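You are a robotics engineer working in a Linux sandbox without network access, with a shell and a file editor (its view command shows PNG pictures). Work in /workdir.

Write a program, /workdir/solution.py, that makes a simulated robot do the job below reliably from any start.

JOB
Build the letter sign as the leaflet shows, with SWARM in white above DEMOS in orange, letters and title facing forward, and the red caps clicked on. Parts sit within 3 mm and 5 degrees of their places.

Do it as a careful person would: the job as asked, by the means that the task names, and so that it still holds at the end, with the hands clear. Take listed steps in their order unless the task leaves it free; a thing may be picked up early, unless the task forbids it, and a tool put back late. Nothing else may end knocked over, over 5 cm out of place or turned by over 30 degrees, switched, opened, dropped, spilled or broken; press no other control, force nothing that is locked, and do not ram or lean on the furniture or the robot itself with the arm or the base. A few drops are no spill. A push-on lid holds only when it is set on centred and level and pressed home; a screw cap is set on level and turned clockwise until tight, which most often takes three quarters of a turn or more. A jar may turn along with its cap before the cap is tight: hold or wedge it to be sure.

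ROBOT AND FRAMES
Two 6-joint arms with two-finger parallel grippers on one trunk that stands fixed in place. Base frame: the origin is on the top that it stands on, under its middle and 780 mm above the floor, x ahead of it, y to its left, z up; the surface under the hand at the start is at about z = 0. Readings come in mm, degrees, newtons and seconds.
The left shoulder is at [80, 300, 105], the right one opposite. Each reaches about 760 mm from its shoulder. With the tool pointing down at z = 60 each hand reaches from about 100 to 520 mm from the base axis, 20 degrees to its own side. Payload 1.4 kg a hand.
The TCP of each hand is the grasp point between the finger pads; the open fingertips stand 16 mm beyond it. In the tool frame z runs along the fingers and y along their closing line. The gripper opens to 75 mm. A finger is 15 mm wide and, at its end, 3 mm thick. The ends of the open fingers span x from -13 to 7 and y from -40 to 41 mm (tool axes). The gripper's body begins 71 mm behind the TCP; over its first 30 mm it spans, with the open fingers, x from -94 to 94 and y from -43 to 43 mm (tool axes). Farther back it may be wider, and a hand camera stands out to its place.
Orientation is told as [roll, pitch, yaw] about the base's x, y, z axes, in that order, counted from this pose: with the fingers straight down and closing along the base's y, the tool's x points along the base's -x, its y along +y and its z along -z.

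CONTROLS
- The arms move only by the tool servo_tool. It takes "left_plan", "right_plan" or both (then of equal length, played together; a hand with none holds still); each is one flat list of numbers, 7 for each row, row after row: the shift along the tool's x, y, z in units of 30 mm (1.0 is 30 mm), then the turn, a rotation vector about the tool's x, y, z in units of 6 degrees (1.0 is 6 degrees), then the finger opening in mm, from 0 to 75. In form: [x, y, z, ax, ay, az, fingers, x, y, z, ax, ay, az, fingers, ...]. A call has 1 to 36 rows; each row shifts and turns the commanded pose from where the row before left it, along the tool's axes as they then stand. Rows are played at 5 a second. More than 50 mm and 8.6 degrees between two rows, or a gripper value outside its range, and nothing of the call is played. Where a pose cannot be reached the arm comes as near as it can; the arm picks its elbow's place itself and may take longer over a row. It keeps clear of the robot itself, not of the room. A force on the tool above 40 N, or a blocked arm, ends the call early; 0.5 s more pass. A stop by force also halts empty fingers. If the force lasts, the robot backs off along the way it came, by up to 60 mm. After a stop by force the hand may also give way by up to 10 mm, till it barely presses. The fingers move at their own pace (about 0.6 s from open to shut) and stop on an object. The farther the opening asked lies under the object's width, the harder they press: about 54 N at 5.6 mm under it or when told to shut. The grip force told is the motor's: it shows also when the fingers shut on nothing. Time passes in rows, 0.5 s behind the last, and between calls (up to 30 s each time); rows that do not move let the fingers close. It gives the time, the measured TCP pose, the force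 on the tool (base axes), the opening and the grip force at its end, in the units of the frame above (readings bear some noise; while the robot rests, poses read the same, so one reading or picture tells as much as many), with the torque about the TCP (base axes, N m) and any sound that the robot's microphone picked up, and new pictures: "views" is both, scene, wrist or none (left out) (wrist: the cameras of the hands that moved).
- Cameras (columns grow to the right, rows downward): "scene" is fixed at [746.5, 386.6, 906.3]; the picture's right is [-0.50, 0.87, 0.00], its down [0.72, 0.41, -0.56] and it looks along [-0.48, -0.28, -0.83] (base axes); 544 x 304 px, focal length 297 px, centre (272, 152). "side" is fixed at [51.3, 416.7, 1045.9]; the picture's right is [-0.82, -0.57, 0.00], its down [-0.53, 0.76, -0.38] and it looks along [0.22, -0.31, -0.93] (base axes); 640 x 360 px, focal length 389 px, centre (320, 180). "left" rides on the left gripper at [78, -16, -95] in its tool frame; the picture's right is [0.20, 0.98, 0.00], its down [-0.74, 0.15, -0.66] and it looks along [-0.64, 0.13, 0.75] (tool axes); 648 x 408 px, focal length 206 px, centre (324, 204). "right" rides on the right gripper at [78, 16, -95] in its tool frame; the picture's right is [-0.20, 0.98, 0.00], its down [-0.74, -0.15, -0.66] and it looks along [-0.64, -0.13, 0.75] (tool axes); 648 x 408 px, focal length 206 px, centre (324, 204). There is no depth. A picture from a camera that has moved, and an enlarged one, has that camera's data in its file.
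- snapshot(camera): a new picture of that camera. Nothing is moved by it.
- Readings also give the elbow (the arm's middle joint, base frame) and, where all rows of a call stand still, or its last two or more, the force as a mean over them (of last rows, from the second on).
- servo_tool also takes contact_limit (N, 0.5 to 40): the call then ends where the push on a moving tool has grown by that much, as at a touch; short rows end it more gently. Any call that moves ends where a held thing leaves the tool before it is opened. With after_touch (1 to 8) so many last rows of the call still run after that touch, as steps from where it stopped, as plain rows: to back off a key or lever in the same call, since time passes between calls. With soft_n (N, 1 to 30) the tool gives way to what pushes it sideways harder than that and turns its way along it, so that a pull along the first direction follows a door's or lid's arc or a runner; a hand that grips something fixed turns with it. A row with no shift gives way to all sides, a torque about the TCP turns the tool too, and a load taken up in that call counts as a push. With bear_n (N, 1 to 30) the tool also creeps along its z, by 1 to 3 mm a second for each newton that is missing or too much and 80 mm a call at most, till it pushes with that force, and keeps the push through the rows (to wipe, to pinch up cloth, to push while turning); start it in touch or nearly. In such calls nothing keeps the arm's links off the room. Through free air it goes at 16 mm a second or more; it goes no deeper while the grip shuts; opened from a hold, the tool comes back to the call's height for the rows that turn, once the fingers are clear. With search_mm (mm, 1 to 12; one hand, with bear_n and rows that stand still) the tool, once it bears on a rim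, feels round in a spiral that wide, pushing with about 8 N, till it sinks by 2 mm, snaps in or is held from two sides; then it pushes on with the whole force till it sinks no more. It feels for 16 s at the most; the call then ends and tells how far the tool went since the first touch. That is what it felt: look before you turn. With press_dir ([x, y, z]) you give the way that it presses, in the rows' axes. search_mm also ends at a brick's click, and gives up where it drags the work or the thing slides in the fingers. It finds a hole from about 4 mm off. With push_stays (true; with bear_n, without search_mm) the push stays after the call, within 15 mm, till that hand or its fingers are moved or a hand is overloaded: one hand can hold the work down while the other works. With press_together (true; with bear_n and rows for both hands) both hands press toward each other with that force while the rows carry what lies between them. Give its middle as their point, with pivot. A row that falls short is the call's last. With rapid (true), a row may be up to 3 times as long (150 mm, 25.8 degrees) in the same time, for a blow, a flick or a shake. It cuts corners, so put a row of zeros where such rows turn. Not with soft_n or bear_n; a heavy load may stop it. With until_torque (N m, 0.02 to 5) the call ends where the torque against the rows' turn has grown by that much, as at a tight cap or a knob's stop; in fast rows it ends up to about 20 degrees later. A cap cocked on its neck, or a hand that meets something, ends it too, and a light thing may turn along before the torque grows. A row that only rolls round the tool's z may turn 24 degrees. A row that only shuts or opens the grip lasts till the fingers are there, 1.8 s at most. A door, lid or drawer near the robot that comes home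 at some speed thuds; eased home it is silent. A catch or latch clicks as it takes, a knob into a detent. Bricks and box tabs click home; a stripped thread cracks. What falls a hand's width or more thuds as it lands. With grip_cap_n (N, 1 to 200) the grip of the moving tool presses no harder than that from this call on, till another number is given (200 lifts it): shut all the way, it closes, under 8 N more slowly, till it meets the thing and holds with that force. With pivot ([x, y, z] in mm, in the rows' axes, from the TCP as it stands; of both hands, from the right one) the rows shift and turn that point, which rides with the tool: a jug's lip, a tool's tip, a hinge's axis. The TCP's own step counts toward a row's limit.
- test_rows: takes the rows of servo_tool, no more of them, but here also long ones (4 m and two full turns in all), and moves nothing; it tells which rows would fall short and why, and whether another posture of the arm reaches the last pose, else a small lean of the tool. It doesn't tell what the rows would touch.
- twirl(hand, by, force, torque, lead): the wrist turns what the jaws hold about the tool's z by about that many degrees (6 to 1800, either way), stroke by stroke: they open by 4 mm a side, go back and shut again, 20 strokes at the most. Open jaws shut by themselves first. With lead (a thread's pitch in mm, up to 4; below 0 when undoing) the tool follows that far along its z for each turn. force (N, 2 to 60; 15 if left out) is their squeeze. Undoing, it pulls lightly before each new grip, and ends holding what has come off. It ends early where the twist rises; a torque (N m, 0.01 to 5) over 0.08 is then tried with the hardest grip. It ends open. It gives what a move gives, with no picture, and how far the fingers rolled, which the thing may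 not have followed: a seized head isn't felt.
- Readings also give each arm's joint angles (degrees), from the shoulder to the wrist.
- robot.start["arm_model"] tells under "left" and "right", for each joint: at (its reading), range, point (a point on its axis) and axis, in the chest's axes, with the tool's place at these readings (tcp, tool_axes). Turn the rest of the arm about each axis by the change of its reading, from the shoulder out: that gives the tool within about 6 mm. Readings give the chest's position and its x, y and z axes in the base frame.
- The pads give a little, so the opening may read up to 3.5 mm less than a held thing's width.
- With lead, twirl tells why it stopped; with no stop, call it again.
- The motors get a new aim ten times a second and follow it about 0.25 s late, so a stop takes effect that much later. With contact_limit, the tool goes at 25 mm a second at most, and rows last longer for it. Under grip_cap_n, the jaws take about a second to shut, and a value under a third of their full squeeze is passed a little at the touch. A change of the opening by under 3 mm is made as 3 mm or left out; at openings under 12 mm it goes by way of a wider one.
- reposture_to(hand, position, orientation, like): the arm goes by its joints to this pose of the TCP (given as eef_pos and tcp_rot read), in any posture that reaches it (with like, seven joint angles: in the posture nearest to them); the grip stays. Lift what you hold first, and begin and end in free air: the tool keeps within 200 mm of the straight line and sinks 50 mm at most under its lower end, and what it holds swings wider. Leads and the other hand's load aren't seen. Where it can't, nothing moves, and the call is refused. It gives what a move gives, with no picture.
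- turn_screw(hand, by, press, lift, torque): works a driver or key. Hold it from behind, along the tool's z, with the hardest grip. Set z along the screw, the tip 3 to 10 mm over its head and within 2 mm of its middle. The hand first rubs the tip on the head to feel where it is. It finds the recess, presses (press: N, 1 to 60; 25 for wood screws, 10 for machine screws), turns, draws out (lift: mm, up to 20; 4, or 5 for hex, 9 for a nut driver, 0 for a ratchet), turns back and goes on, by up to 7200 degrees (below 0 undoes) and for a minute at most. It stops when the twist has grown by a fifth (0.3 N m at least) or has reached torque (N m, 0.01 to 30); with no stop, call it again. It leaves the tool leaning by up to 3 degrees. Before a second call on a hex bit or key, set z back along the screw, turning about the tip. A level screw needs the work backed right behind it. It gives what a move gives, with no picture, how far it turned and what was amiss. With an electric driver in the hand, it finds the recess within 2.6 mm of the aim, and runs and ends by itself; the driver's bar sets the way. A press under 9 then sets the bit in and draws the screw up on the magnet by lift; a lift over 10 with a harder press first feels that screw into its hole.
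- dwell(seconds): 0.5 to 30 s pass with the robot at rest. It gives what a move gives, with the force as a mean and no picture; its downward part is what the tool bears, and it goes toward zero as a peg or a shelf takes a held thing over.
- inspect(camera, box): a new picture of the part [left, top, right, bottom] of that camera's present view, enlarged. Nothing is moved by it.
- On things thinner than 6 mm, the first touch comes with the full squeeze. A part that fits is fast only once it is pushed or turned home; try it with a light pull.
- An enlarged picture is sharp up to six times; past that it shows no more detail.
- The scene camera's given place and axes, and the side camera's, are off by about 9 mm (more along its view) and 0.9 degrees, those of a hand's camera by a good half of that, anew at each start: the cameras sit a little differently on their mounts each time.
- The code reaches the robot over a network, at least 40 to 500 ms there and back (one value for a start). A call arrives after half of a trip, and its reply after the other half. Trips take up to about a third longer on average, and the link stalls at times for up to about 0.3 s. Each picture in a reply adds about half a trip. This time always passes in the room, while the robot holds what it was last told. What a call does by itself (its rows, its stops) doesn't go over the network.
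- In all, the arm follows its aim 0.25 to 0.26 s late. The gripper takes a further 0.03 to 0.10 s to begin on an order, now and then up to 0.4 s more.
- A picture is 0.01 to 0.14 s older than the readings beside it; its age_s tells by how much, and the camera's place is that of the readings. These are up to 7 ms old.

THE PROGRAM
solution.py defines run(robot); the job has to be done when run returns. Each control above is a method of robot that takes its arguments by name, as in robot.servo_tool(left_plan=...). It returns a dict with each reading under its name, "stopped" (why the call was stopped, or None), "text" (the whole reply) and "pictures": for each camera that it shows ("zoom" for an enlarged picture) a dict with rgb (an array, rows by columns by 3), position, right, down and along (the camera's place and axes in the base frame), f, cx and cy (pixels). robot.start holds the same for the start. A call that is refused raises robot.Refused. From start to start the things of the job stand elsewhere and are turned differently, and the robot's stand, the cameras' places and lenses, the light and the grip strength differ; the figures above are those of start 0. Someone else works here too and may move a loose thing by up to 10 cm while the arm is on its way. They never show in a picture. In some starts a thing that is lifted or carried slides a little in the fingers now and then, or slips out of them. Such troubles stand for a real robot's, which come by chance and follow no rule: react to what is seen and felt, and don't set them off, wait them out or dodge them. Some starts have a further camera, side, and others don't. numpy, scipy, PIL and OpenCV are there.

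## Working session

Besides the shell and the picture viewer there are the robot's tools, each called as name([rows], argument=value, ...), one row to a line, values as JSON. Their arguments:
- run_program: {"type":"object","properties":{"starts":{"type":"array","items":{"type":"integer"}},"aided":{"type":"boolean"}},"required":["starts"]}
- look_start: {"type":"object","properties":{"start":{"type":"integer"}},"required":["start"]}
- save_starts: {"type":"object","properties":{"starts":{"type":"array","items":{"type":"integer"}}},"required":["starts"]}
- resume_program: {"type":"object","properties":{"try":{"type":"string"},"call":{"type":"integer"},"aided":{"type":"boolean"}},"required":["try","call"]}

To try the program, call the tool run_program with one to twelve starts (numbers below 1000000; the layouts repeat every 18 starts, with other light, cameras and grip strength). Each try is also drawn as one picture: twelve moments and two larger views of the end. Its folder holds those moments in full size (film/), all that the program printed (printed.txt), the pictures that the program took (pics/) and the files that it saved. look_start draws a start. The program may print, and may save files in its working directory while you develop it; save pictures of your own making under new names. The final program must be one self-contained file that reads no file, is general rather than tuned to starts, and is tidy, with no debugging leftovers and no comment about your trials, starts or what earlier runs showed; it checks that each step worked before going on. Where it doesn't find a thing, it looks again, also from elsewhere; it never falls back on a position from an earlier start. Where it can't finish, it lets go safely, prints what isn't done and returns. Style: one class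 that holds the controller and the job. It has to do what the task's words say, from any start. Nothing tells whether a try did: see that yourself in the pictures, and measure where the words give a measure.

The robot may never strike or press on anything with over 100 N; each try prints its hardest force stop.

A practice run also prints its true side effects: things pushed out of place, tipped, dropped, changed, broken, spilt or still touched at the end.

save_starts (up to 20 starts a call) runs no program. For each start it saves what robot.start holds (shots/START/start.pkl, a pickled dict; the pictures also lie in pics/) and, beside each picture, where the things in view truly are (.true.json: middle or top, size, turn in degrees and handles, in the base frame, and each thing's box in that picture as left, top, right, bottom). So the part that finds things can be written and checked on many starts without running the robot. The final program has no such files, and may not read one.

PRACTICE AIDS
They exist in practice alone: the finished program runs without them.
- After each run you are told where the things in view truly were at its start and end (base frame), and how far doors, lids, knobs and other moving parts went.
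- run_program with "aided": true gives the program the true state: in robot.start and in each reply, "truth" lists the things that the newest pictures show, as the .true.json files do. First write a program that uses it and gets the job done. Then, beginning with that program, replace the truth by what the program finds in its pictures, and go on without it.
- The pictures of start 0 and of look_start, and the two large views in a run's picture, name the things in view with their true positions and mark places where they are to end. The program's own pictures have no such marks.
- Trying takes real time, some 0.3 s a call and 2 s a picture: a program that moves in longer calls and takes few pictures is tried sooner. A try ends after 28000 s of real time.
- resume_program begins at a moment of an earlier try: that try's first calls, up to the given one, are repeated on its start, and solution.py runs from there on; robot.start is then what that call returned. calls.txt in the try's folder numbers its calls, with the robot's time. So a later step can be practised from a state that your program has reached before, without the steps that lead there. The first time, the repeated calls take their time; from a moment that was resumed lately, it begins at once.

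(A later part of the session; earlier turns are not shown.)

```bash
cd /workdir; cat src/p5_state.py; cat dev/hooks.py
```

```text
# ---------------------------------------------------------------- the robot and its job

JOINT_OFFSETS = (0.5, 0.6, 0.6, 2.5, 1.2, 2.5)
DETOUR = 5
PARTS_HEIGHT, SIGN_HEIGHT = 125, 140
CERTAIN = np.zeros((6, 6))
WANDER = doubts(0.6, 0.17)
PICTURE_FLOOR = doubts(0.15, 0.2)
SIZE_DOUBT = 0.5


class SignBuilder:
    """Arms and parts are frames in one tree, and one Kalman filter holds the doubts about all of them."""

    def __init__(self, robot):
        self.robot, self.reply = robot, robot.start
        self.frames, self.doubt = [], np.zeros((0, 0))
        self.arms = [self.add_arm(side) for side in SIDES]
        self.busy, self.parts, self.board = self.arms[0], [], None
        self.site, self.half_width, self.floor = shift(290) @ turn(2, -90), 450, 0
        self.mishaps, self.lost, self.ignored, self.phantoms, self.leeway = [], [], [], [], 0
        self.seats, self.seat, self.troubled, self.snapped = sign_seats(), None, False, False

    # ------------------------------------------------------------ what is known

    def add_frame(self, parent, step, doubt, **facts):
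        """A frame's pose is its parent's, then its step as planned or read, then its error as estimated."""
        count = len(self.doubt)
        frame = Record(parent=parent, step=step, error=np.eye(4), slot=slice(count, count + 6), **facts)
        self.doubt = np.pad(self.doubt, (0, 6))
        self.doubt[frame.slot, frame.slot] = doubt
        self.frames.append(frame)
        return frame

    def add_arm(self, side):
        links = [self.add_frame(None, shift(*SHOULDER[side]), doubts(6, 0.5))]
        for axis, offset in zip(JOINT_AXES, JOINT_OFFSETS):
            links.append(self.add_frame(links[-1], None, doubts(0.3, 0.1 + offset * np.eye(3)[axis])))
        flange = self.add_frame(links[-1], LINKS[-1], doubts(1, 0.5))
        picture = self.reply["pictures"][side]
        lens = open_view(picture, opening=WIDE_OPEN, mount=inverse(read_tool(self.reply, side)) @ camera_pose(picture))
        mask_hand(lens)
        arm = Record(side=side, links=links[1:], flange=flange, tool=self.add_frame(flange, np.eye(4), WANDER),
                     joints=np.zeros(6), links_at=read_joints(self.reply, side),
                     command=None, aim=None, bias=np.zeros(6), lead=np.zeros(3),
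                     opening=WIDE_OPEN, holds=None, width=0, lens=lens, gains=1, vantages=vantages(side))
        self.set_joints(arm, arm.links_at)
        return arm

    def set_joints(self, arm, joints):
        """Takes a reading in. What was seen of the tool's wander fades with the way that the arm went."""
        for link, before, axis, angle in zip(arm.links, (np.eye(4), *LINKS), JOINT_AXES, joints):
            link.step = before @ turn(axis, angle)
        gone = np.linalg.norm(joints - arm.joints)
        kept, slot = np.exp(-gone / 30 - 0.1 * min(gone, 1)), arm.tool.slot
        arm.joints, arm.tool.error = joints, from_twist(to_twist(arm.tool.error) * kept)
        self.doubt[slot] *= kept
        self.doubt[:, slot] *= kept
        self.doubt[slot, slot] += (1 - kept ** 2) * WANDER

    def note(self, reply):
        """Takes a reply in. A link stays where it is while its motor turns within the play."""
        self.reply = reply
        for arm in self.arms:
            motors = read_joints(reply, arm.side)
            arm.links_at = arm.links_at.clip(motors - PLAY, motors + PLAY)
            self.set_joints(arm, arm.links_at)

    def pose(self, frame):
        local = frame.step @ frame.error
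        return local if frame.parent is None else self.pose(frame.parent) @ local

    def lever(self, frame):
        """How the errors of all frames turn into a twist of this one."""
        lever, below = np.zeros((6, len(self.doubt))), np.eye(4)
        while frame is not None:
            lever[:, frame.slot] = adjoint(inverse(below))
            below, frame = frame.step @ frame.error @ below, frame.parent
        return lever

    def correct(self, change):
        for frame in self.frames:
            frame.error = frame.error @ from_twist(change[frame.slot])

    def settle(self, part, parent, pose, doubt):
        """Lets a part ride on another frame from now on, at this pose in the room."""
        part.parent, part.error = parent, np.eye(4)
        part.step = pose if parent is None else inverse(self.pose(parent)) @ pose
        self.doubt[part.slot] = self.doubt[:, part.slot] = 0
        self.doubt[part.slot, part.slot] = doubt

    def bodies(self, without=()):
        return [(part.kind.shape, self.pose(part)) for part in self.parts if part not in without]

    def measure(self, view, part, slack=CERTAIN, wander=CERTAIN):
        """Fits one part to a view; None if the view shows too little of it.
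        slack: how far the part may have shifted; wander: doubt about the tool that holds for this view alone."""
        tool, pose = view.arm.tool, self.pose(part)
        seen = sight(view, part.kind.shape, pose, self.bodies([part, self.board]))
        if seen is None:
            return None
        onto = adjoint(inverse(pose) @ self.pose(tool))
        depth = np.r_[carry(inverse(pose), view.pose[:3, 3]) * SIZE_DOUBT / part.kind.shape.radius, 0, 0, 0]
        lever = self.lever(part) - onto @ self.lever(tool)
        floor = PICTURE_FLOOR + np.outer(depth, depth) + onto @ wander @ onto.T
        found = fit([seen], pose, lever @ self.doubt @ lever.T + floor + slack)
        soften = np.linalg.inv(np.eye(6) + found.information @ floor)
        return Record(lever=lever, twist=found.twist, support=found.support[0].mean(),
                      information=soften @ found.information, pull=soften @ found.pull)

    def fuse(self, measures):
        """Learns from the measures that agree with each other."""
        if not measures:
            return
        levers, informations = (np.array([getattr(m, name) for m in measures]) for name in ("lever", "information"))
        twists, pulls = np.array([m.twist for m in measures]), np.array([m.pull for m in measures])
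        weights = trust = ramp(np.array([m.support for m in measures]), 0.25, 0.5)
        for patience in (400, 100, 30, 15, 15):
            information = np.vstack(levers).T @ np.vstack(informations * weights[:, None, None] @ levers)
            doubt = np.linalg.solve(np.eye(len(self.doubt)) + self.doubt @ information, self.doubt)
            change = doubt @ np.vstack(levers).T @ (pulls * weights[:, None]).ravel()
            left = twists - levers @ change
            weights = trust / (1 + np.einsum("mi,mij,mj->m", left, informations, left) / patience) ** 2
        self.correct(change)
        self.doubt = (doubt + doubt.T) / 2

    def study(self, view, parts, restless=()):
        """Learns from one view, and tells how well it bears out each part that it shows.
        restless: parts that may have moved, each with a guess at the move and the doubt about that guess."""
        self.revisit(view)
        measures, moves = {part: measure for part in parts if (measure := self.measure(view, part))}, {}
        to_beat = {part: measure.support + (0.15 if part.kind is BASE else 0.06) for part, measure in measures.items()}
        for part, guess, slack in restless:
            before, part.error = part.error, part.error @ guess
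            moved = part in measures and self.measure(view, part, slack)
            if moved and moved.support > to_beat[part]:
                measures[part], to_beat[part], moves[part] = moved, moved.support, (part.error, slack)
            part.error = before
        for part, (error, slack) in moves.items():
            part.error = error
            self.doubt[part.slot, part.slot] += slack
        self.fuse(list(measures.values()))
        self.revisit(view)
        return {part: measure.support for part, measure in measures.items()}

    def calibrate(self, views, rounds):
        """Learns from many views at once. Each round starts from the last one's poses, but doubts them anew."""
        start = self.doubt.copy()
        for _ in range(rounds):
            self.doubt, measures = 0.85 * self.doubt + 0.15 * start, []
            for view in views:
                self.revisit(view)
                for part in self.parts:
                    measures.append(self.measure(view, part, wander=WANDER))
                    if measures[-1]:
                        measures[-1].lever[:, view.arm.tool.slot] = 0
            self.doubt = start.copy()
            self.fuse([m for m in measures if m])

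    def revisit(self, view):
        """Sets the arm's frames back to the moment of a view."""
        self.set_joints(view.arm, view.joints)
        view.pose = self.pose(view.arm.tool) @ view.mount

    def align_views(self, views):
        """Calibrates the arms roughly, so that the blue and the wood lie in the same places in all views."""
        prior, total = np.linalg.inv(self.doubt), np.zeros(len(self.doubt))
        for blur in (3, 3, 2, 2, 1.2, 1.2, 0.8, 0.8):
            levers, information, pull = [], prior.copy(), -prior @ total
            for view in views:
                self.revisit(view)
                levers.append(adjoint(self.pose(view.arm.tool)) @ self.lever(view.arm.tool))
            levers = np.vstack(levers)
            for colour, height in (("blue", BOARD_TOP + 11), ("wood", BOARD_TOP)):
                points = ground_grid(7) + [0, 0, height]
                values, weights, slopes = [], [], []
                for view in views:
                    value, weight = ground_map(view, points, colour)
                    shown = cv2.GaussianBlur((weight > 0).astype("f4"), None, blur)
                    value = cv2.GaussianBlur(value * (weight > 0), None, blur) / (shown + 1e-6)
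                    rays = points - view.pose[:3, 3]
                    slope = np.dstack([*np.gradient(value, 7), 0 * value])
                    slope[..., 2] = -(slope * rays).sum(2) / rays[..., 2]
                    values.append(value.ravel())
                    weights.append((weight * ramp(shown, 0.7, 0.95)).ravel())
                    slopes.append(np.dstack([slope, np.cross(points, slope)]).reshape(-1, 6))
                values, weights, slopes = np.array(values), np.array(weights), np.array(slopes)
                gaps = values - (values * weights).sum(0) / (weights.sum(0) + 1e-6)
                weights = weights / (1 + (gaps / 0.25) ** 2)
                gaps = values - (values * weights).sum(0) / (weights.sum(0) + 1e-6)
                weighted = slopes * weights[..., None]
                shared = np.hstack(weighted) / np.sqrt(weights.sum(0) + 1e-6)[:, None]
                own = block_diag(*np.swapaxes(weighted, 1, 2) @ slopes)
                information += levers.T @ (own - shared.T @ shared) @ levers
                pull += levers.T @ np.einsum("vgi,vg->vi", weighted, gaps).ravel()
            change = np.linalg.solve(information, pull)
            self.correct(change)
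            total += change
        self.doubt = np.linalg.inv(information)
        for view in views:
            self.revisit(view)



# ======================= development hooks
import sys, pickle, time, traceback, os
cv2.setNumThreads(1)
np.set_printoptions(precision=2,suppress=True,linewidth=200)
KINDS={k.name:k for k in KIT+[BOARD]}
class _P(pickle.Pickler):
    def persistent_id(self,o):
        if o is Record: return 'Record'
        if isinstance(o,Record) and hasattr(o,'twins'): return o.name
class _U(pickle.Unpickler):
    def persistent_load(self,k): return Record if k=='Record' else KINDS[k]
def dump_state(B,path,extra=None):
    d={k:v for k,v in vars(B).items() if k not in('robot','reply','survey')}
    _P(open(path,'wb')).dump((d,{k:v for k,v in B.reply.items() if k!='pictures'},extra))
def load_state(path,robot=None):
    d,reply,extra=_U(open(path,'rb')).load();B=SignBuilder.__new__(SignBuilder);vars(B).update(d);B.robot=robot;B.reply=reply;B.snapped=False
    for k,v in dict(phantoms=[],leeway=0).items(): vars(B).setdefault(k,v)
    for p in B.parts: vars(p).setdefault('fresh',False);vars(p).setdefault('strikes',0)
    for a in B.arms:
        a.vantages=vantages(a.side)
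        if not hasattr(a,'aim'): a.aim=forward(a.side,a.command);a.lead=np.zeros(3)
    return B,extra
def overlay(B,view,parts=None):
    im=(255*(view.image.clip(0,255)/255.)**.7).astype('u1')
    for part in parts or B.parts:
        s=sight(view,part.kind.shape,B.pose(part),B.bodies([part,B.board]),500)
        if s:
            for p in pixels(view,carry(inverse(view.pose)@B.pose(part),s[1])): cv2.circle(im,(int(p[0]*8),int(p[1]*8)),7,(0,255,0),-1,cv2.LINE_AA,3)
    return im
class Spy:
    def __init__(s,r): s.r=r;s.n=0;s.pics=0;s.start=r.start;s.Refused=r.Refused
    def __getattr__(s,k):
        f=getattr(s.r,k)
        def g(**a):
            s.n+=1;r=f(**a);s.pics+=len(r.get('pictures') or {})
            if k=='inspect': G.cam=camera_pose(r['pictures']['zoom']);return r
            if a.get('search_mm'): LOG('  SEARCHED',r[[k for k in a if k.endswith('_plan')][0][:-5]+'_force'],[l[:260] for l in r['text'].split('\n') if not l.startswith(('right_','chest','left_','truth','time'))])
            if r.get('heard'): LOG('  HEARD',r['heard'])
            if r.get('stopped'): LOG('  STOPPED',r['stopped'][:200],{k:v for k,v in r.items() if k.endswith(('_force','_moment','eef_pos'))})
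            if r['time']>globals().get('MAXTIME',2400): raise KeyboardInterrupt
            if globals().get('VERBOSE'): LOG('  RAW',[l for l in r['text'].split('\n') if not l.startswith(('right_','chest','left_joint','left_elbow','truth'))])
            if r.get('truth'): TRUTH.update({(t['name'],):t for t in r['truth'] if isinstance(t,dict)})
            return r
        return g
TRUTH={};G=Record(watch=None,B=None,f=None,k=0)
def LOG(*a):
    if G.f: print(f"[{G.B.robot.n} {G.B.reply.get('time',0):.0f}s]",*a,file=G.f,flush=True)
def short(k): return k.name.replace('white ','w').replace('orange ','o')
def where(B,p):
    T=B.pose(p);return f'{short(p.kind)}@{carry(T,p.kind.shape.middle).round().astype(int)} yaw{yaw_of(T):.0f} tilt{tilt_of(T):.0f}'
def hook(name):
    def deco(h):
        f=getattr(SignBuilder,name);setattr(SignBuilder,name,lambda B,*a,**k:h(B,lambda:f(B,*a,**k),*a,**k))
    return deco
@hook('look')
def _(B,f,arm,points=None):
    v=f();v.no=B.robot.pics;print(v.no,arm.side,v.opening,*arm.joints,file=open('views.txt','a'));m=G.cam[:3,3]-carry(read_tool(B.reply,arm.side),[77.85,16.15 if arm.side=='right' else -16.15,-94.9]);d=np.linalg.norm(m-vars(G).setdefault(arm.side,m))
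    return v
@hook('study')
def _(B,f,view,parts,restless=()):
    if not restless and not G.watch: return f()
    p=G.watch or restless[0][0];before=inverse(B.pose(view.arm.tool))@B.pose(p);t0=B.pose(view.arm.tool);r=f();after=inverse(B.pose(view.arm.tool))@B.pose(p)
    tw=to_twist(inverse(before)@after);tw[3:]/=DEGREE;tt=to_twist(inverse(t0)@B.pose(view.arm.tool));tt[3:]/=DEGREE
    LOG(f' see#{view.no} f{view.focus:.0f}',short(p.kind),f'{r.get(p,-1):.2f} d',tw.round(1),'tool',tt.round(1),' '.join(f'{short(q.kind)}{100*s:.0f}' for q,s in r.items() if q is not p))
    if SAVE: cv2.imwrite(f'o{view.no:03d}.jpg',overlay(B,view,list(r) or [p])[...,::-1],[1,85])
    return r
@hook('glide')
def _(B,f,arm,tool,step=7):
    a=B.pose(arm.tool);f();b=B.pose(arm.tool);e=to_twist(inverse(tool)@b)
    LOG(' glide',(tool-a)[:3,3].round(1),'err',(b-tool)[:3,3].round(1),(e[3:]/DEGREE).round(1),'q',(arm.joints-B.joints_for(arm,tool)).round(1),'F',B.reply[arm.side+'_force'],'lead',arm.lead.round(1))
@hook('travel')
def _(B,f,arm,goal):
    f();LOG(' travel',arm.side,np.round(goal).astype(int),B.pose(arm.tool)[:3,3].round().astype(int),'err',(arm.joints-goal).round(1))
@hook('rejoin')
def _(B,f,arm,j): LOG(' REJOIN',(arm.command-arm.joints).round(1) if arm.command is not None else '');f()
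@hook('set_fingers')
def _(B,f,arm,o):
    r=f();LOG(' fingers',o,'->',r,B.reply[arm.side+'_finger_force']);return r
@hook('next_grasp')
def _(B,f):
    g=f();T=B.pose(g.part)@g.pose;LOG('GRASP',B.seat.name,where(B,g.part),g.arm.side,f'cost {g.cost:.1f} w{g.width} lean {180-tilt_of(T):.0f} at',g.pose[:3,3].round());return g
@hook('choose_place')
def _(B,f,arm):
    p=f();LOG('PLACE',p.seat.name if p.seat else 'stage',p.pose[:3,3].round(),f'tilt {tilt_of(p.pose):.0f} lean {180-tilt_of(B.tool_for(arm,p)):.0f}');return p
@hook('search')
def _(B,f,kind,near=None): LOG('SEARCH',kind.name,near);f()
@hook('miss')
def _(B,f,*a):
    r=f();LOG(f' miss {r:.2f}');return r
@hook('height_over')
def _(B,f,*a):
    r=f();LOG(f' height {r:.2f}');return r
@hook('feel_in')
def _(B,f,arm,tool,up):
    r=f();LOG(' FELT aside',(r-tool)[:3,3].round(1),'z',round((B.pose(arm.tool)-tool)[2,3],1),'F',B.reply[arm.side+'_force']);return r
@hook('press_home')
def _(B,f,arm,tool,up):
    r=f();LOG(' pressed',r,(B.pose(arm.tool)-tool)[:3,3].round(1));return r
@hook('verify')
def _(B,f,seat,arm):
    p=G.watch=seat.part
    try: f()
    finally:
        G.watch=None;tw=to_twist(inverse(B.goal(seat))@B.pose(p));tw[3:]/=DEGREE;LOG('VERIFY',seat.name,tw.round(1),'ok' if seat.part else 'BAD')
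@hook('sits_right')
def _(B,f,seat,views,twins=()):
    J=[];global judge;j=judge
    def judge(*x):
        J.append(j(*x));return J[-1]
    try: r=f()
    finally: judge=j
    LOG('SITS',seat.name,r,[v.no for v in views],' '.join(f'{x.merit:.0f}/{x.score:.2f}' for x in J));return r
@hook('identify')
def _(B,f,part,views,least):
    a=where(B,part);J=[];global judge;j=judge
    def judge(*x):
        J.append(j(*x));return J[-1]
    try: f()
    finally: judge=j
    J.sort(key=lambda x:-x.merit)
    LOG('IDENT',a,'->',where(B,part) if part in B.parts else 'DROPPED',[v.no for v in views][:3],' '.join(f'{short(x.kind)} {x.merit:.0f}/{x.score:.2f}' for x in J[:3]))
    if SAVE and len(views)<4 and part in B.parts:
        for v in views: cv2.imwrite(f'o{v.no:03d}.jpg',overlay(B,v,[part])[...,::-1],[1,85])
@hook('find_small_parts')
def _(B,f,views):
    f();LOG('FOUND',len(B.parts),'missing',[k.name for c in COLOURS for k in B.missing(c)],f'cpu {time.process_time():.0f}')
@hook('fill')
def _(B,f,seat):
    i=B.seats.index(seat)
    dump_state(B,f'state{i}.pkl');LOG('SEAT',i,seat.name,f'cpu {time.process_time():.0f}')
    G.first=vars(G).get('first',i)
    if (i>LAST if LAST>=0 else i>=G.first-LAST): return False
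    return f()
def run(robot):
    spy=Spy(robot);G.f=open('log.txt','w');global print;pr=print
    def print(*a,**k):
        if 'file' in k: return pr(*a,**k)
        if sys.exc_info()[0] not in(None,RuntimeError,LookupError): LOG(traceback.format_exc())
        LOG('PRINT',*a);G.k+=1
        if G.k<=6 or a[0].__class__ is str and a[0].startswith(('Not','The')): pr(*[str(x).replace('Trying again: ','')[:70] for x in a])
        if G.k==int(globals().get('MAXFAIL',22)) or os.path.exists('/workdir/dev/STOP'): raise KeyboardInterrupt
    if RESUME:
        R=min(RESUME.split(','),key=lambda r:abs(float(r.split('@')[1])-robot.start['time'])).split('@')[0] if '@' in RESUME else RESUME
        B,_=load_state(R,spy);B.survey=lambda:None;G.B=B;B.note(robot.start)
        for a in B.arms: a.opening=WIDE_OPEN if robot.start[a.side+'_opening']<5 else a.opening
        B.busy=max(B.arms,key=lambda a:abs(a.joints-parked(a.side)).max());B.rejoin(B.busy,B.busy.joints)
    else: G.B=B=SignBuilder(spy)
    try: B.build()
    except KeyboardInterrupt: LOG('ABORT')
    except Exception: LOG(traceback.format_exc());print(traceback.format_exc()[-100:])
    LOG('END',f'cpu {time.process_time():.0f}')
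```

```bash
cd /workdir; cat src/p6_find.py
```

```text
    # ------------------------------------------------------------ finding the parts

    def ground(self, places):
        """The height of the board or the table at these places."""
        if self.board is None:
            return np.full(np.shape(places)[:-1], BOARD_TOP)
        local = carry(inverse(self.pose(self.board)), np.asarray(places)[..., :2] @ np.eye(2, 3))
        return BOARD_TOP * (abs(local[..., :2]) < BOARD.shape.size[:2] / 2).all(-1)

    def tops(self, places, raised):
        """The points where a part can lie at these places: on the ground and, if raised, on the base or a rail."""
        points = [np.c_[places, self.ground(places)]]
        for part in self.parts:
            if raised and part.kind in (BASE, RAIL):
                middle, half = part.kind.shape.boxes[0]
                pose = self.pose(part) @ middle
                over = places[(abs((places - pose[:2, 3]) @ pose[:2, :2]) < half[:2] + 12).all(1)]
                points.append(np.c_[over, np.full(len(over), pose[2, 3] + half[2])])
        return np.vstack(points)

    def on_edge(self, kind, pose):
        """Whether a part may lean on the board's edge: it reaches over the board, but its middle hardly does."""
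        corners = carry(pose, kind.shape.corners + 3 * np.sign(kind.shape.corners - kind.shape.middle))
        support = carry(pose, kind.shape.middle)[:2] + circle(max(8, kind.shape.radius / 4))
        return kind not in (RAIL, BOARD) and self.ground(corners).max() > self.ground(support).min()

    def resting_doubt(self, kind, pose, across):
        reach = kind.shape.radius
        askew = max(rest[2, :3] @ pose[2, :3] for rest in kind.rests) < 0.99 and kind is not CAP
        height, tilt = (3, 250 / reach) if askew or self.on_edge(kind, pose) else (0.7, 40 / reach)
        return spread(pose, across, height, tilt, across * 60 / max(reach, 25))

    def sliding_doubt(self, part, across):
        reach = max(part.kind.shape.radius, 25)
        return spread(self.pose(part), across, 0.2, 10 / reach, across * 60 / reach)

    def lay_down(self, part, pose, across):
        """Takes a part as lying loose here: exactly flat if it nearly is, away from the board's edge."""
        kind, doubt = part.kind, self.resting_doubt(part.kind, pose, across)
        middle = carry(pose, kind.shape.middle)
        for rest in kind.rests[:3]:
            level = pose @ inverse(rest)
            if tilt_of(level) < 3 and level[2, 3] < BOARD_TOP + 5 and not self.on_edge(kind, pose):
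                pose = shift(*middle[:2], 0 if kind is BOARD else self.ground(middle)) @ turn(2, yaw_of(level)) @ rest
                doubt = spread(pose, across, 0.1, 4 / kind.shape.radius, across * 60 / max(kind.shape.radius, 25))
                break
        self.settle(part, None, pose, doubt)

    def crowded(self, points, margin=0):
        """Which points lie in a known part."""
        return clearances(points.reshape(-1, 1, 3), self.part_boxes()).min(1, initial=FAR).reshape(points.shape[:-1]) < margin

    def plausible(self, kind, pose):
        """Whether a part at this pose lies in free room before the leaflet, and not where a false find did."""
        middle = carry(pose, kind.shape.middle)
        behind = self.board and carry(inverse(self.site), middle)[1] > BOARD.shape.size[1] / 2 + 5
        false = any(other is kind and np.linalg.norm(place - middle) < 12 for other, place in self.phantoms)
        return not behind and not false and self.crowded(carry(pose, kind.shape.core[:50])).mean() < 0.13

    def candidates(self, kind, tiles, rests, count):
        """The likeliest poses of a kind of part, from a coarse search. tiles: (place, its views)."""
        step = min(15, np.degrees(6 / np.linalg.norm(kind.shape.size[:2] / 2)))
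        poses = np.concatenate([turn(2, np.arange(0, 360 / (1 if i else len(kind.alike)), step)) @ rest
                                for i, rest in enumerate(kind.rests[:rests])])
        found, kept = [], []
        for place, views in tiles:
            there = shift(*place) @ poses
            scores = sum(worth * votes(view, kind, there) for view, worth in views)
            scores /= sum(worth for _, worth in views) + 0.3
            found += [(scores[i].max(), shift(*TILE_PLACES[scores[i].argmax()]) @ there[i])
                      for i in np.argsort(-scores.max(1))[:3]]
        for _, pose in sorted(found, key=lambda entry: -entry[0]):
            marks = carry(pose @ np.array(kind.alike), kind.shape.middle + np.diag(kind.shape.size) / 2)
            if all(abs(marks - other).max((1, 2)).min() > 12 for other, _ in kept) and self.plausible(kind, pose):
                kept.append((marks[0], pose))
            if len(kept) == count:
                break
        return [pose for _, pose in kept]

    def seek(self, views, wanted, places, rests, least, raised=False):
        """Finds what it can of the wanted parts, which are of one colour, in the tiles at these places."""
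        big, others, tiles = wanted[0].shape.radius > 100, self.bodies([self.board]), []
        places = self.tops(places, raised)
        probes = places[:, None] + lattice([-10, 0, 10], [-10, 0, 10], [7, 14, 30])
        coloured = mean_map(views, probes, wanted[0].colour) * ~self.crowded(probes, 3)
        for place in places[coloured.max(1) > 0.5]:
            tiles.append((place, best_views(views, place + 20 * UP + lattice(*[[-20, 20]] * 3), 7 if big else 4)))
        tiles = [tile for tile in tiles if tile[1]]
        finds = [self.appraise(views, kind, pose, others)
                 for kind in {kind.name: kind for kind in wanted}.values()
                 for pose in self.candidates(kind, tiles, rests, 3 + 2 * wanted.count(kind) + 2 * rests)]
        return self.adopt(finds, wanted, least)

    def carve(self, views, colour, cells):
        """Those of the cells that have this colour in most of the views that show them."""
        others, count, coloured = self.bodies([self.board]), 0.7, 0
        for view in views:
            rgb = sample(view.image, pixels(view, carry(inverse(view.pose), cells)))
            shown = in_sight(view, cells, others)
            count, coloured = count + shown, coloured + shown * likeness(rgb, colour) * (1 - likeness(rgb, "wood"))
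        return cells[coloured / count > 0.5]

    def tumble(self, views, kind, middle):
        """Fits of a part that lies any way round, with its middle near this place."""
        others = self.bodies([self.board])
        views = best_views(views, middle + lattice(*[[-0.4, 0, 0.4]] * 3) * kind.shape.radius, 5, others)
        poses = np.tile(shift(*middle), (5000, 1, 1))
        poses[:, :3, :3], poses[:, 2, 3] = Rotation.random(5000, CHANCE).as_matrix(), CHANCE.normal(middle[2], 4, 5000)
        if not views:
            return []
        for keep in (60, 30, 14):
            scores = np.vstack([sum(worth * votes(view, kind, batch @ shift(*-kind.shape.middle)) for view, worth in views)
                                for batch in np.array_split(poses, 8)])
            leaders = [shift(*TILE_PLACES[scores[i].argmax()]) @ poses[i] for i in np.argsort(-scores.max(1))[:keep]]
            poses = np.array([pose @ from_twist(twist) for pose in leaders
                              for twist in CHANCE.normal(size=(20, 6)) * [2, 2, 2, 0.1, 0.1, 0.1]])
        return [judge([view for view, _ in views], kind, pose @ shift(*-kind.shape.middle), doubts(2.5, 5), others)
                for pose in leaders]

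    def rummage(self, views, kind, places):
        """Seeks a part that may lie on other parts or lean on them, where its colour fills some room."""
        cells = places[:, None] @ np.eye(2, 3) + lattice(*[[-11, -4, 4, 11]] * 2, np.arange(8, 140, 7))
        cells = cells[mean_map(views, cells, kind.colour) > 0.25]
        cells, radius = cells[~self.crowded(cells, 2)], kind.shape.radius
        for _ in range(3):
            if not len(cells) or not len(cells := self.carve(views, kind.colour, cells)):
                break
            peak = cells[cKDTree(cells).query_ball_point(cells, radius * 0.6, return_length=True).argmax()]
            near = np.linalg.norm(cells - peak, axis=1) < radius
            views = views + self.sweep(cells[near], 3)
            lump, cells = self.carve(views, kind.colour, cells[near]), cells[~near]
            if len(lump) > radius / 4 and (found := self.adopt(self.tumble(views, kind, lump.mean(0)), [kind], 0.25)):
                return found
        return []

    def add_part(self, kind, pose, fresh):
        """sure: its pose can be relied on; fresh: not confirmed yet; strikes: how often it could not be picked up."""
        self.parts.append(self.add_frame(None, pose, 0, kind=kind, sure=not fresh, fresh=fresh, strikes=0))
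        return self.parts[-1]

    def adopt(self, finds, wanted, least):
        """Takes the best of these finds as the wanted parts, still to be confirmed."""
        wanted, found = list(wanted), []
        for find in sorted(finds, key=lambda find: -find.score):
            if find.score > least and find.kind in wanted and self.plausible(find.kind, find.pose):
                wanted.remove(find.kind)
                found.append(self.add_part(find.kind, find.pose, fresh=True))
                self.lay_down(found[-1], find.pose, 2)
        return found

    def appraise(self, views, kind, pose, others):
        """Judges a candidate. One on the board's edge may tilt to suit the pictures, so it counts for less."""
        chosen = [view for view, _ in best_views(views, carry(pose, kind.shape.core[:30]), 5, others)]
        find = judge(chosen, kind, pose, self.resting_doubt(kind, pose, 3), others)
        find.score -= 0.04 * self.on_edge(kind, find.pose)
        return find

    def identify(self, part, views, least):
        """Settles which of the parts that look alike this is and which way round it lies, or drops it."""
        others, pose = self.bodies([part, self.board]), self.pose(part)
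        views = [view for view, _ in best_views(views, carry(pose, part.kind.shape.core[:30]), 6, others)]
        kinds = [kind for kind in LETTERS if kind.colour == part.kind.colour] if part.kind in LETTERS else [part.kind]
        twins = [twin for twin in pose @ part.kind.twins[1:] if twin[2, 2] > -0.7]
        poses = self.cap_poses(pose) if part.kind is CAP else [pose, *twins]
        best = max((judge(views, kind, twin, self.resting_doubt(kind, twin, 1.5), others)
                    for kind in kinds for twin in poses), key=lambda find: find.merit)
        suspect = part.strikes >= 3 or (part.fresh and part.kind is TITLE)
        if best.merit > 40 or (best.score > least and not suspect):
            part.kind, part.sure, part.fresh = best.kind, True, False
            self.lay_down(part, best.pose, 1)
            return
        if part.fresh or suspect:
            self.phantoms.append((part.kind, carry(pose, part.kind.shape.middle)))
        self.lose(part)

    def cap_poses(self, pose):
        """All the ways that a cap can rest at about this place."""
        middle = carry(pose, CAP.shape.middle)
        there = shift(*min(self.tops(middle[None, :2], True), key=lambda top: abs(top[2] + 9 - middle[2])))
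        return [pose, there, there @ CAP.rests[2], *(there @ turn(2, np.arange(0, 360, 30)) @ CAP.rests[1])]

    def missing(self, colour):
        wanted = [kind for kind in KIT if kind.colour == colour]
        for part in self.parts:
            if part.kind in wanted:
                wanted.remove(part.kind)
        return wanted

    def tiles(self, margin, step=TILE):
        """Places on the board and up to this margin beside it or in front of it."""
        places = lattice(np.arange(135 - margin, 560, step), np.arange(-700, 900, step))
        across, back, _ = carry(inverse(self.site), places @ np.eye(2, 3)).T
        length, depth, _ = BOARD.shape.size / 2
        return places[(abs(across) < length + margin) & (back < depth) & (back > -depth - 4 * margin)]

    def survey(self):
        """Looks the table over, calibrates the arms and finds the parts."""
        views, self.parts, self.board, self.floor = [], [], None, PARTS_HEIGHT
        for arm in self.arms:
            arm.gains = 1
            if arm.command is None:
                self.rejoin(arm, arm.joints - [0, 22, 0, 0, 0, 0])
        for arm, inward in zip(self.arms, (-1, 1)):
            for joints in ([12, -8, 0, -14, 15, 0], [35, 0, -8, -12, 0, -40]):
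                self.travel(arm, np.array(joints) * [inward, 1, 1, 1, inward, inward])
                views.append(self.look(arm))
        grid = ground_grid(10) + [0, 0, 15]
        self.site[1, 3] = np.average(grid[..., 1], weights=mean_map(views, grid, "blue") ** 2 + 1e-6)
        self.half_width = 590
        points = np.pad(self.tiles(25, 50), ((0, 0), (0, 1)), constant_values=25) + [25, 0, 0]
        for arm in self.arms[::-1]:
            views += self.tour([arm], points, None, 7, 0.25)
            own = [view for view in views if view.arm is arm]
            arm.lens.mount, arm.gains = find_mount(own), white_balance(own)
            for view in own:
                view.mount, view.image = arm.lens.mount, view.image * arm.gains
                mask_hand(view)
        self.find_large_parts(views)
        self.find_small_parts(views)
        self.floor = 0
        self.confirm([part for part in self.parts if not part.sure])
        self.lost = [(kind, None) for colour in COLOURS for kind in self.missing(colour)] + self.lost

    def find_board(self, views):
        """The board is where a rectangle of its size holds the most wood."""
        grid, offsets = ground_grid(4), lattice(*[np.arange(-440, 441, 4)] * 2, [0.0]).reshape(221, 221, 3)
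        wood, yaws = mean_map(views, grid + [0, 0, BOARD_TOP], "wood").astype("f4"), turn(2, np.arange(-120, -60))
        outlines = [(box_gaps(offsets @ yaw[:3, :3], BOARD.shape.size / 2) < 0).astype("f4") for yaw in yaws]
        sums = np.array([cv2.filter2D(wood, -1, outline, borderType=cv2.BORDER_CONSTANT) for outline in outlines])
        yaw, row, column = np.unravel_index(sums.argmax(), sums.shape)
        self.board = self.add_part(BOARD, np.eye(4), fresh=False)
        self.site = shift(*grid[row, column]) @ yaws[yaw]
        self.lay_down(self.board, self.site, 2.5)

    def find_large_parts(self, views):
        self.align_views(views)
        places = lattice(np.arange(120, 510, TILE), np.arange(-450, 660, TILE))
        rails = self.seek(views, [RAIL] * 2, places, 1, 0.2)
        if not rails:
            raise RuntimeError("the rails are not in sight")
        doubt = self.doubt.copy()
        self.calibrate(views, 1)
        self.doubt = doubt
        for view in views:
            self.revisit(view)
        self.find_board(views)
        places = places[(abs(places - self.site[:2, 3] + [55, 0]) < [150, 170]).all(1)]
        self.seats[0].part, = self.seek(views, [BASE], places, 1, 0.1)
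        self.refine(views, 1)
        for part in (*rails, self.seats[0].part):
            self.identify(part, views, 0.1)
        self.refine(views, 1)
        self.site = self.pose(self.board)

    def find_small_parts(self, views):
        """The plain title is easily mistaken, so it is sought last, when all the ways it can lie compete."""
        for rests, least, margin in ((1, 0.42, 0), (1, 0.32, 25), (3, 0.25, 25)):
            for colour in ("orange", "red", "white", "grey"):
                if wanted := [kind for kind in self.missing(colour) if kind is not TITLE or rests > 1]:
                    self.seek(views, wanted, self.tiles(margin), rests, least)
        self.calibrate(views, 1)

    def refine(self, views, rounds):
        self.calibrate(views, rounds)
        for view in views:
            self.study(view, self.parts)

    def close_ups(self, parts):
        """Takes up to three enlarged pictures of each of these parts."""
        poses = np.array([self.pose(part) for part in parts])
        middles = np.array([carry(pose, part.kind.shape.middle) for part, pose in zip(parts, poses)])
        faces = np.array([pose[:3, part.kind.face] for part, pose in zip(parts, poses)])
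        albums = [[] for _ in parts]
        for view in self.tour(self.arms, middles, faces, len(parts) + 2, 0.75):
            self.study(view, self.parts)
            for part, album, gain in zip(parts, albums, view.gains):
                if gain > 0.04 and len(album) < 3:
                    album.append(self.look(view.arm, carry(self.pose(part), part.kind.shape.corners)))
                    self.study(album[-1], self.parts)
        return albums

    def confirm(self, parts):
        for part, album in zip(parts, self.close_ups(parts)):
            self.identify(part, album, 0.3)

    def sweep(self, places, count):
        """Views of these points, or of these places on the table, from above all that may stand there."""
        points, views = np.pad(places[::len(places) // 100 + 1], ((0, 0), (0, 3 - places.shape[1])), constant_values=25), []
        self.floor = SIGN_HEIGHT
        for view in self.tour(self.arms, points, None, count, 0.25):
            self.study(view, self.parts)
            views.append(view)
        self.floor = 0
        return views

    def find_sign(self):
        """Finds the base anew, with all that is on it."""
        base, group = self.seats[0].part, [seat.part for seat in self.seats if seat.part]
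        before, places = self.pose(base), self.tiles(80)
        places = places[np.linalg.norm(places - before[:2, 3], axis=1) < 140]
        self.parts = [part for part in self.parts if part not in group]
        try:
            views = self.sweep(places, 6)
            found = self.seek(views, [BASE], places, 1, 0.12)
        finally:
            self.parts = [part for part in self.parts if part.kind is not BASE] + group
        if not found:
            raise RuntimeError("the sign is not in sight")
        self.lay_down(base, max(self.pose(found[0]) @ BASE.twins, key=lambda pose: pose[:3, 0] @ before[:3, 0]), 3)
        for view in views * 2:
            self.study(view, self.parts)
        base.sure = True

    def search(self, kind, near=None):
        """Looks for a missing part, first round the place where it was lost, then all over the table."""
        views, count_before = [], self.missing(kind.colour).count(kind)
        for reach, count, margin in ((140, 5, 100), (280, 5, 100), (None, 12, 25), (None, 14, 100))[2 * (near is None):]:
            places = self.tiles(margin)
            if reach:
                places = places[np.linalg.norm(places - near[:2], axis=1) < reach]
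            if not len(places):
                continue
            views += self.sweep(places, count)
            for rests, least in ((1, 0.4), (5, 0.25), (None, None))[kind is TITLE:3 - (kind is RAIL)]:
                found = (self.seek(views, self.missing(kind.colour), places, rests, least, rests > 1) if rests
                         else self.rummage(views, kind, places))
                if found:
                    lost = list(self.lost)
                    self.confirm(found)
                    self.lost = lost
                if self.missing(kind.colour).count(kind) < count_before:
                    return
        self.phantoms = []
        raise RuntimeError(f"no {kind.name} is in sight")

    def loose(self, kind=None):
        return [part for part in self.parts if part.parent is None and (part.kind is kind if kind else part.kind not in (BOARD, BASE))]

    def mistrust(self, part):
        part.sure, part.strikes = False, part.strikes + 1

    def lose(self, part):
        self.lost.append((part.kind, self.pose(part)[:3, 3]))
        self.parts.remove(part)

    # ------------------------------------------------------------ looking

    def look(self, arm, points=None):
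        """A view from a hand's camera; with points, an enlarged one that holds them."""
        self.note(self.reply)
        whole = np.array(arm.lens.mask.shape[::-1])
        corner, size = 0 * whole, whole
        if points is not None:
            local = carry(inverse(self.pose(arm.tool) @ arm.lens.mount), points)
            spots = pixels(arm.lens, local)
            share = max((np.ptp(spots, axis=0) / whole).max() * 1.25, arm.lens.focus / local[:, 2].mean() / 3.2)
            size = whole * np.clip(share, 0.2, 1)
            corner = ((spots.min(0) + spots.max(0) - size) / 2).clip(0, whole - size)
        picture = self.robot.inspect(camera=arm.side, box=[int(edge) for edge in (*corner, *corner + size)])["pictures"]["zoom"]
        view = open_view(picture, arm=arm, joints=arm.joints, mount=arm.lens.mount, opening=self.reply[arm.side + "_opening"])
        view.image *= arm.gains
        mask_hand(view)
        self.revisit(view)
        return view

    def tour(self, arms, points, faces, count, fade):
        """Yields views that show these points well and from ever new sides. fade: how far one view meets a point's need."""
        arms = [arm for arm in arms if not arm.holds]
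        need, each = np.ones((len(points), 6)), np.arange(len(points))
        cameras = {arm: self.tools_at(arm, arm.vantages) @ arm.lens.mount for arm in arms}
        worths = {arm: view_worth(arm.lens, cameras[arm], points, faces) for arm in arms}
        for _ in range(count):
            self.note(self.reply)
            offers = []
            for arm, (worth, sides) in worths.items():
                ease = np.exp(-abs(arm.vantages - arm.joints).max(1) / 300) * (1 if arm is self.busy else 0.6)
                for _ in range(4):
                    best = np.argsort(-(worth * need[each, sides]).sum(1) * ease)[:40]
                    hands = carry(self.tools_at(arm, arm.vantages[best]), skin_at(WIDE_OPEN))
                    room = np.minimum(clearances(hands, self.obstacles(arm)).min(1), hands[..., 2].min(1) - self.floor)
                    worth[best] *= room[:, None] > 25
                    rays = unit(cameras[arm][best, None, :3, 3] - points)[:, :, None] * np.arange(40, 130, 20)[:, None]
                    open_lines = clearances((points[:, None] + rays).reshape(-1, 5, 3), self.part_boxes()).min(1, initial=FAR) > 3
                    worth[best] *= open_lines.reshape(len(best), -1)
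                    gains = worth[best] * need[each, sides[best]]
                    offers += [(gain.sum() * ease[i], arm, i, gain) for i, gain in zip(best, gains)]
            _, arm, chosen, gains = max(offers, key=lambda offer: offer[0])
            if gains.max() < 0.08:
                return
            worth, sides = (table[chosen, :, None] for table in worths[arm])
            need *= (1 - fade * worth) * (1 - 0.75 * worth * np.cos((np.arange(6) - sides) * np.pi / 3).clip(0) ** 2)
            worth[:] = 0
            arm.opening = WIDE_OPEN
            with contextlib.suppress(LookupError):
                self.travel(arm, arm.vantages[chosen])
            view = self.look(arm)
            view.gains = gains
            yield view
```

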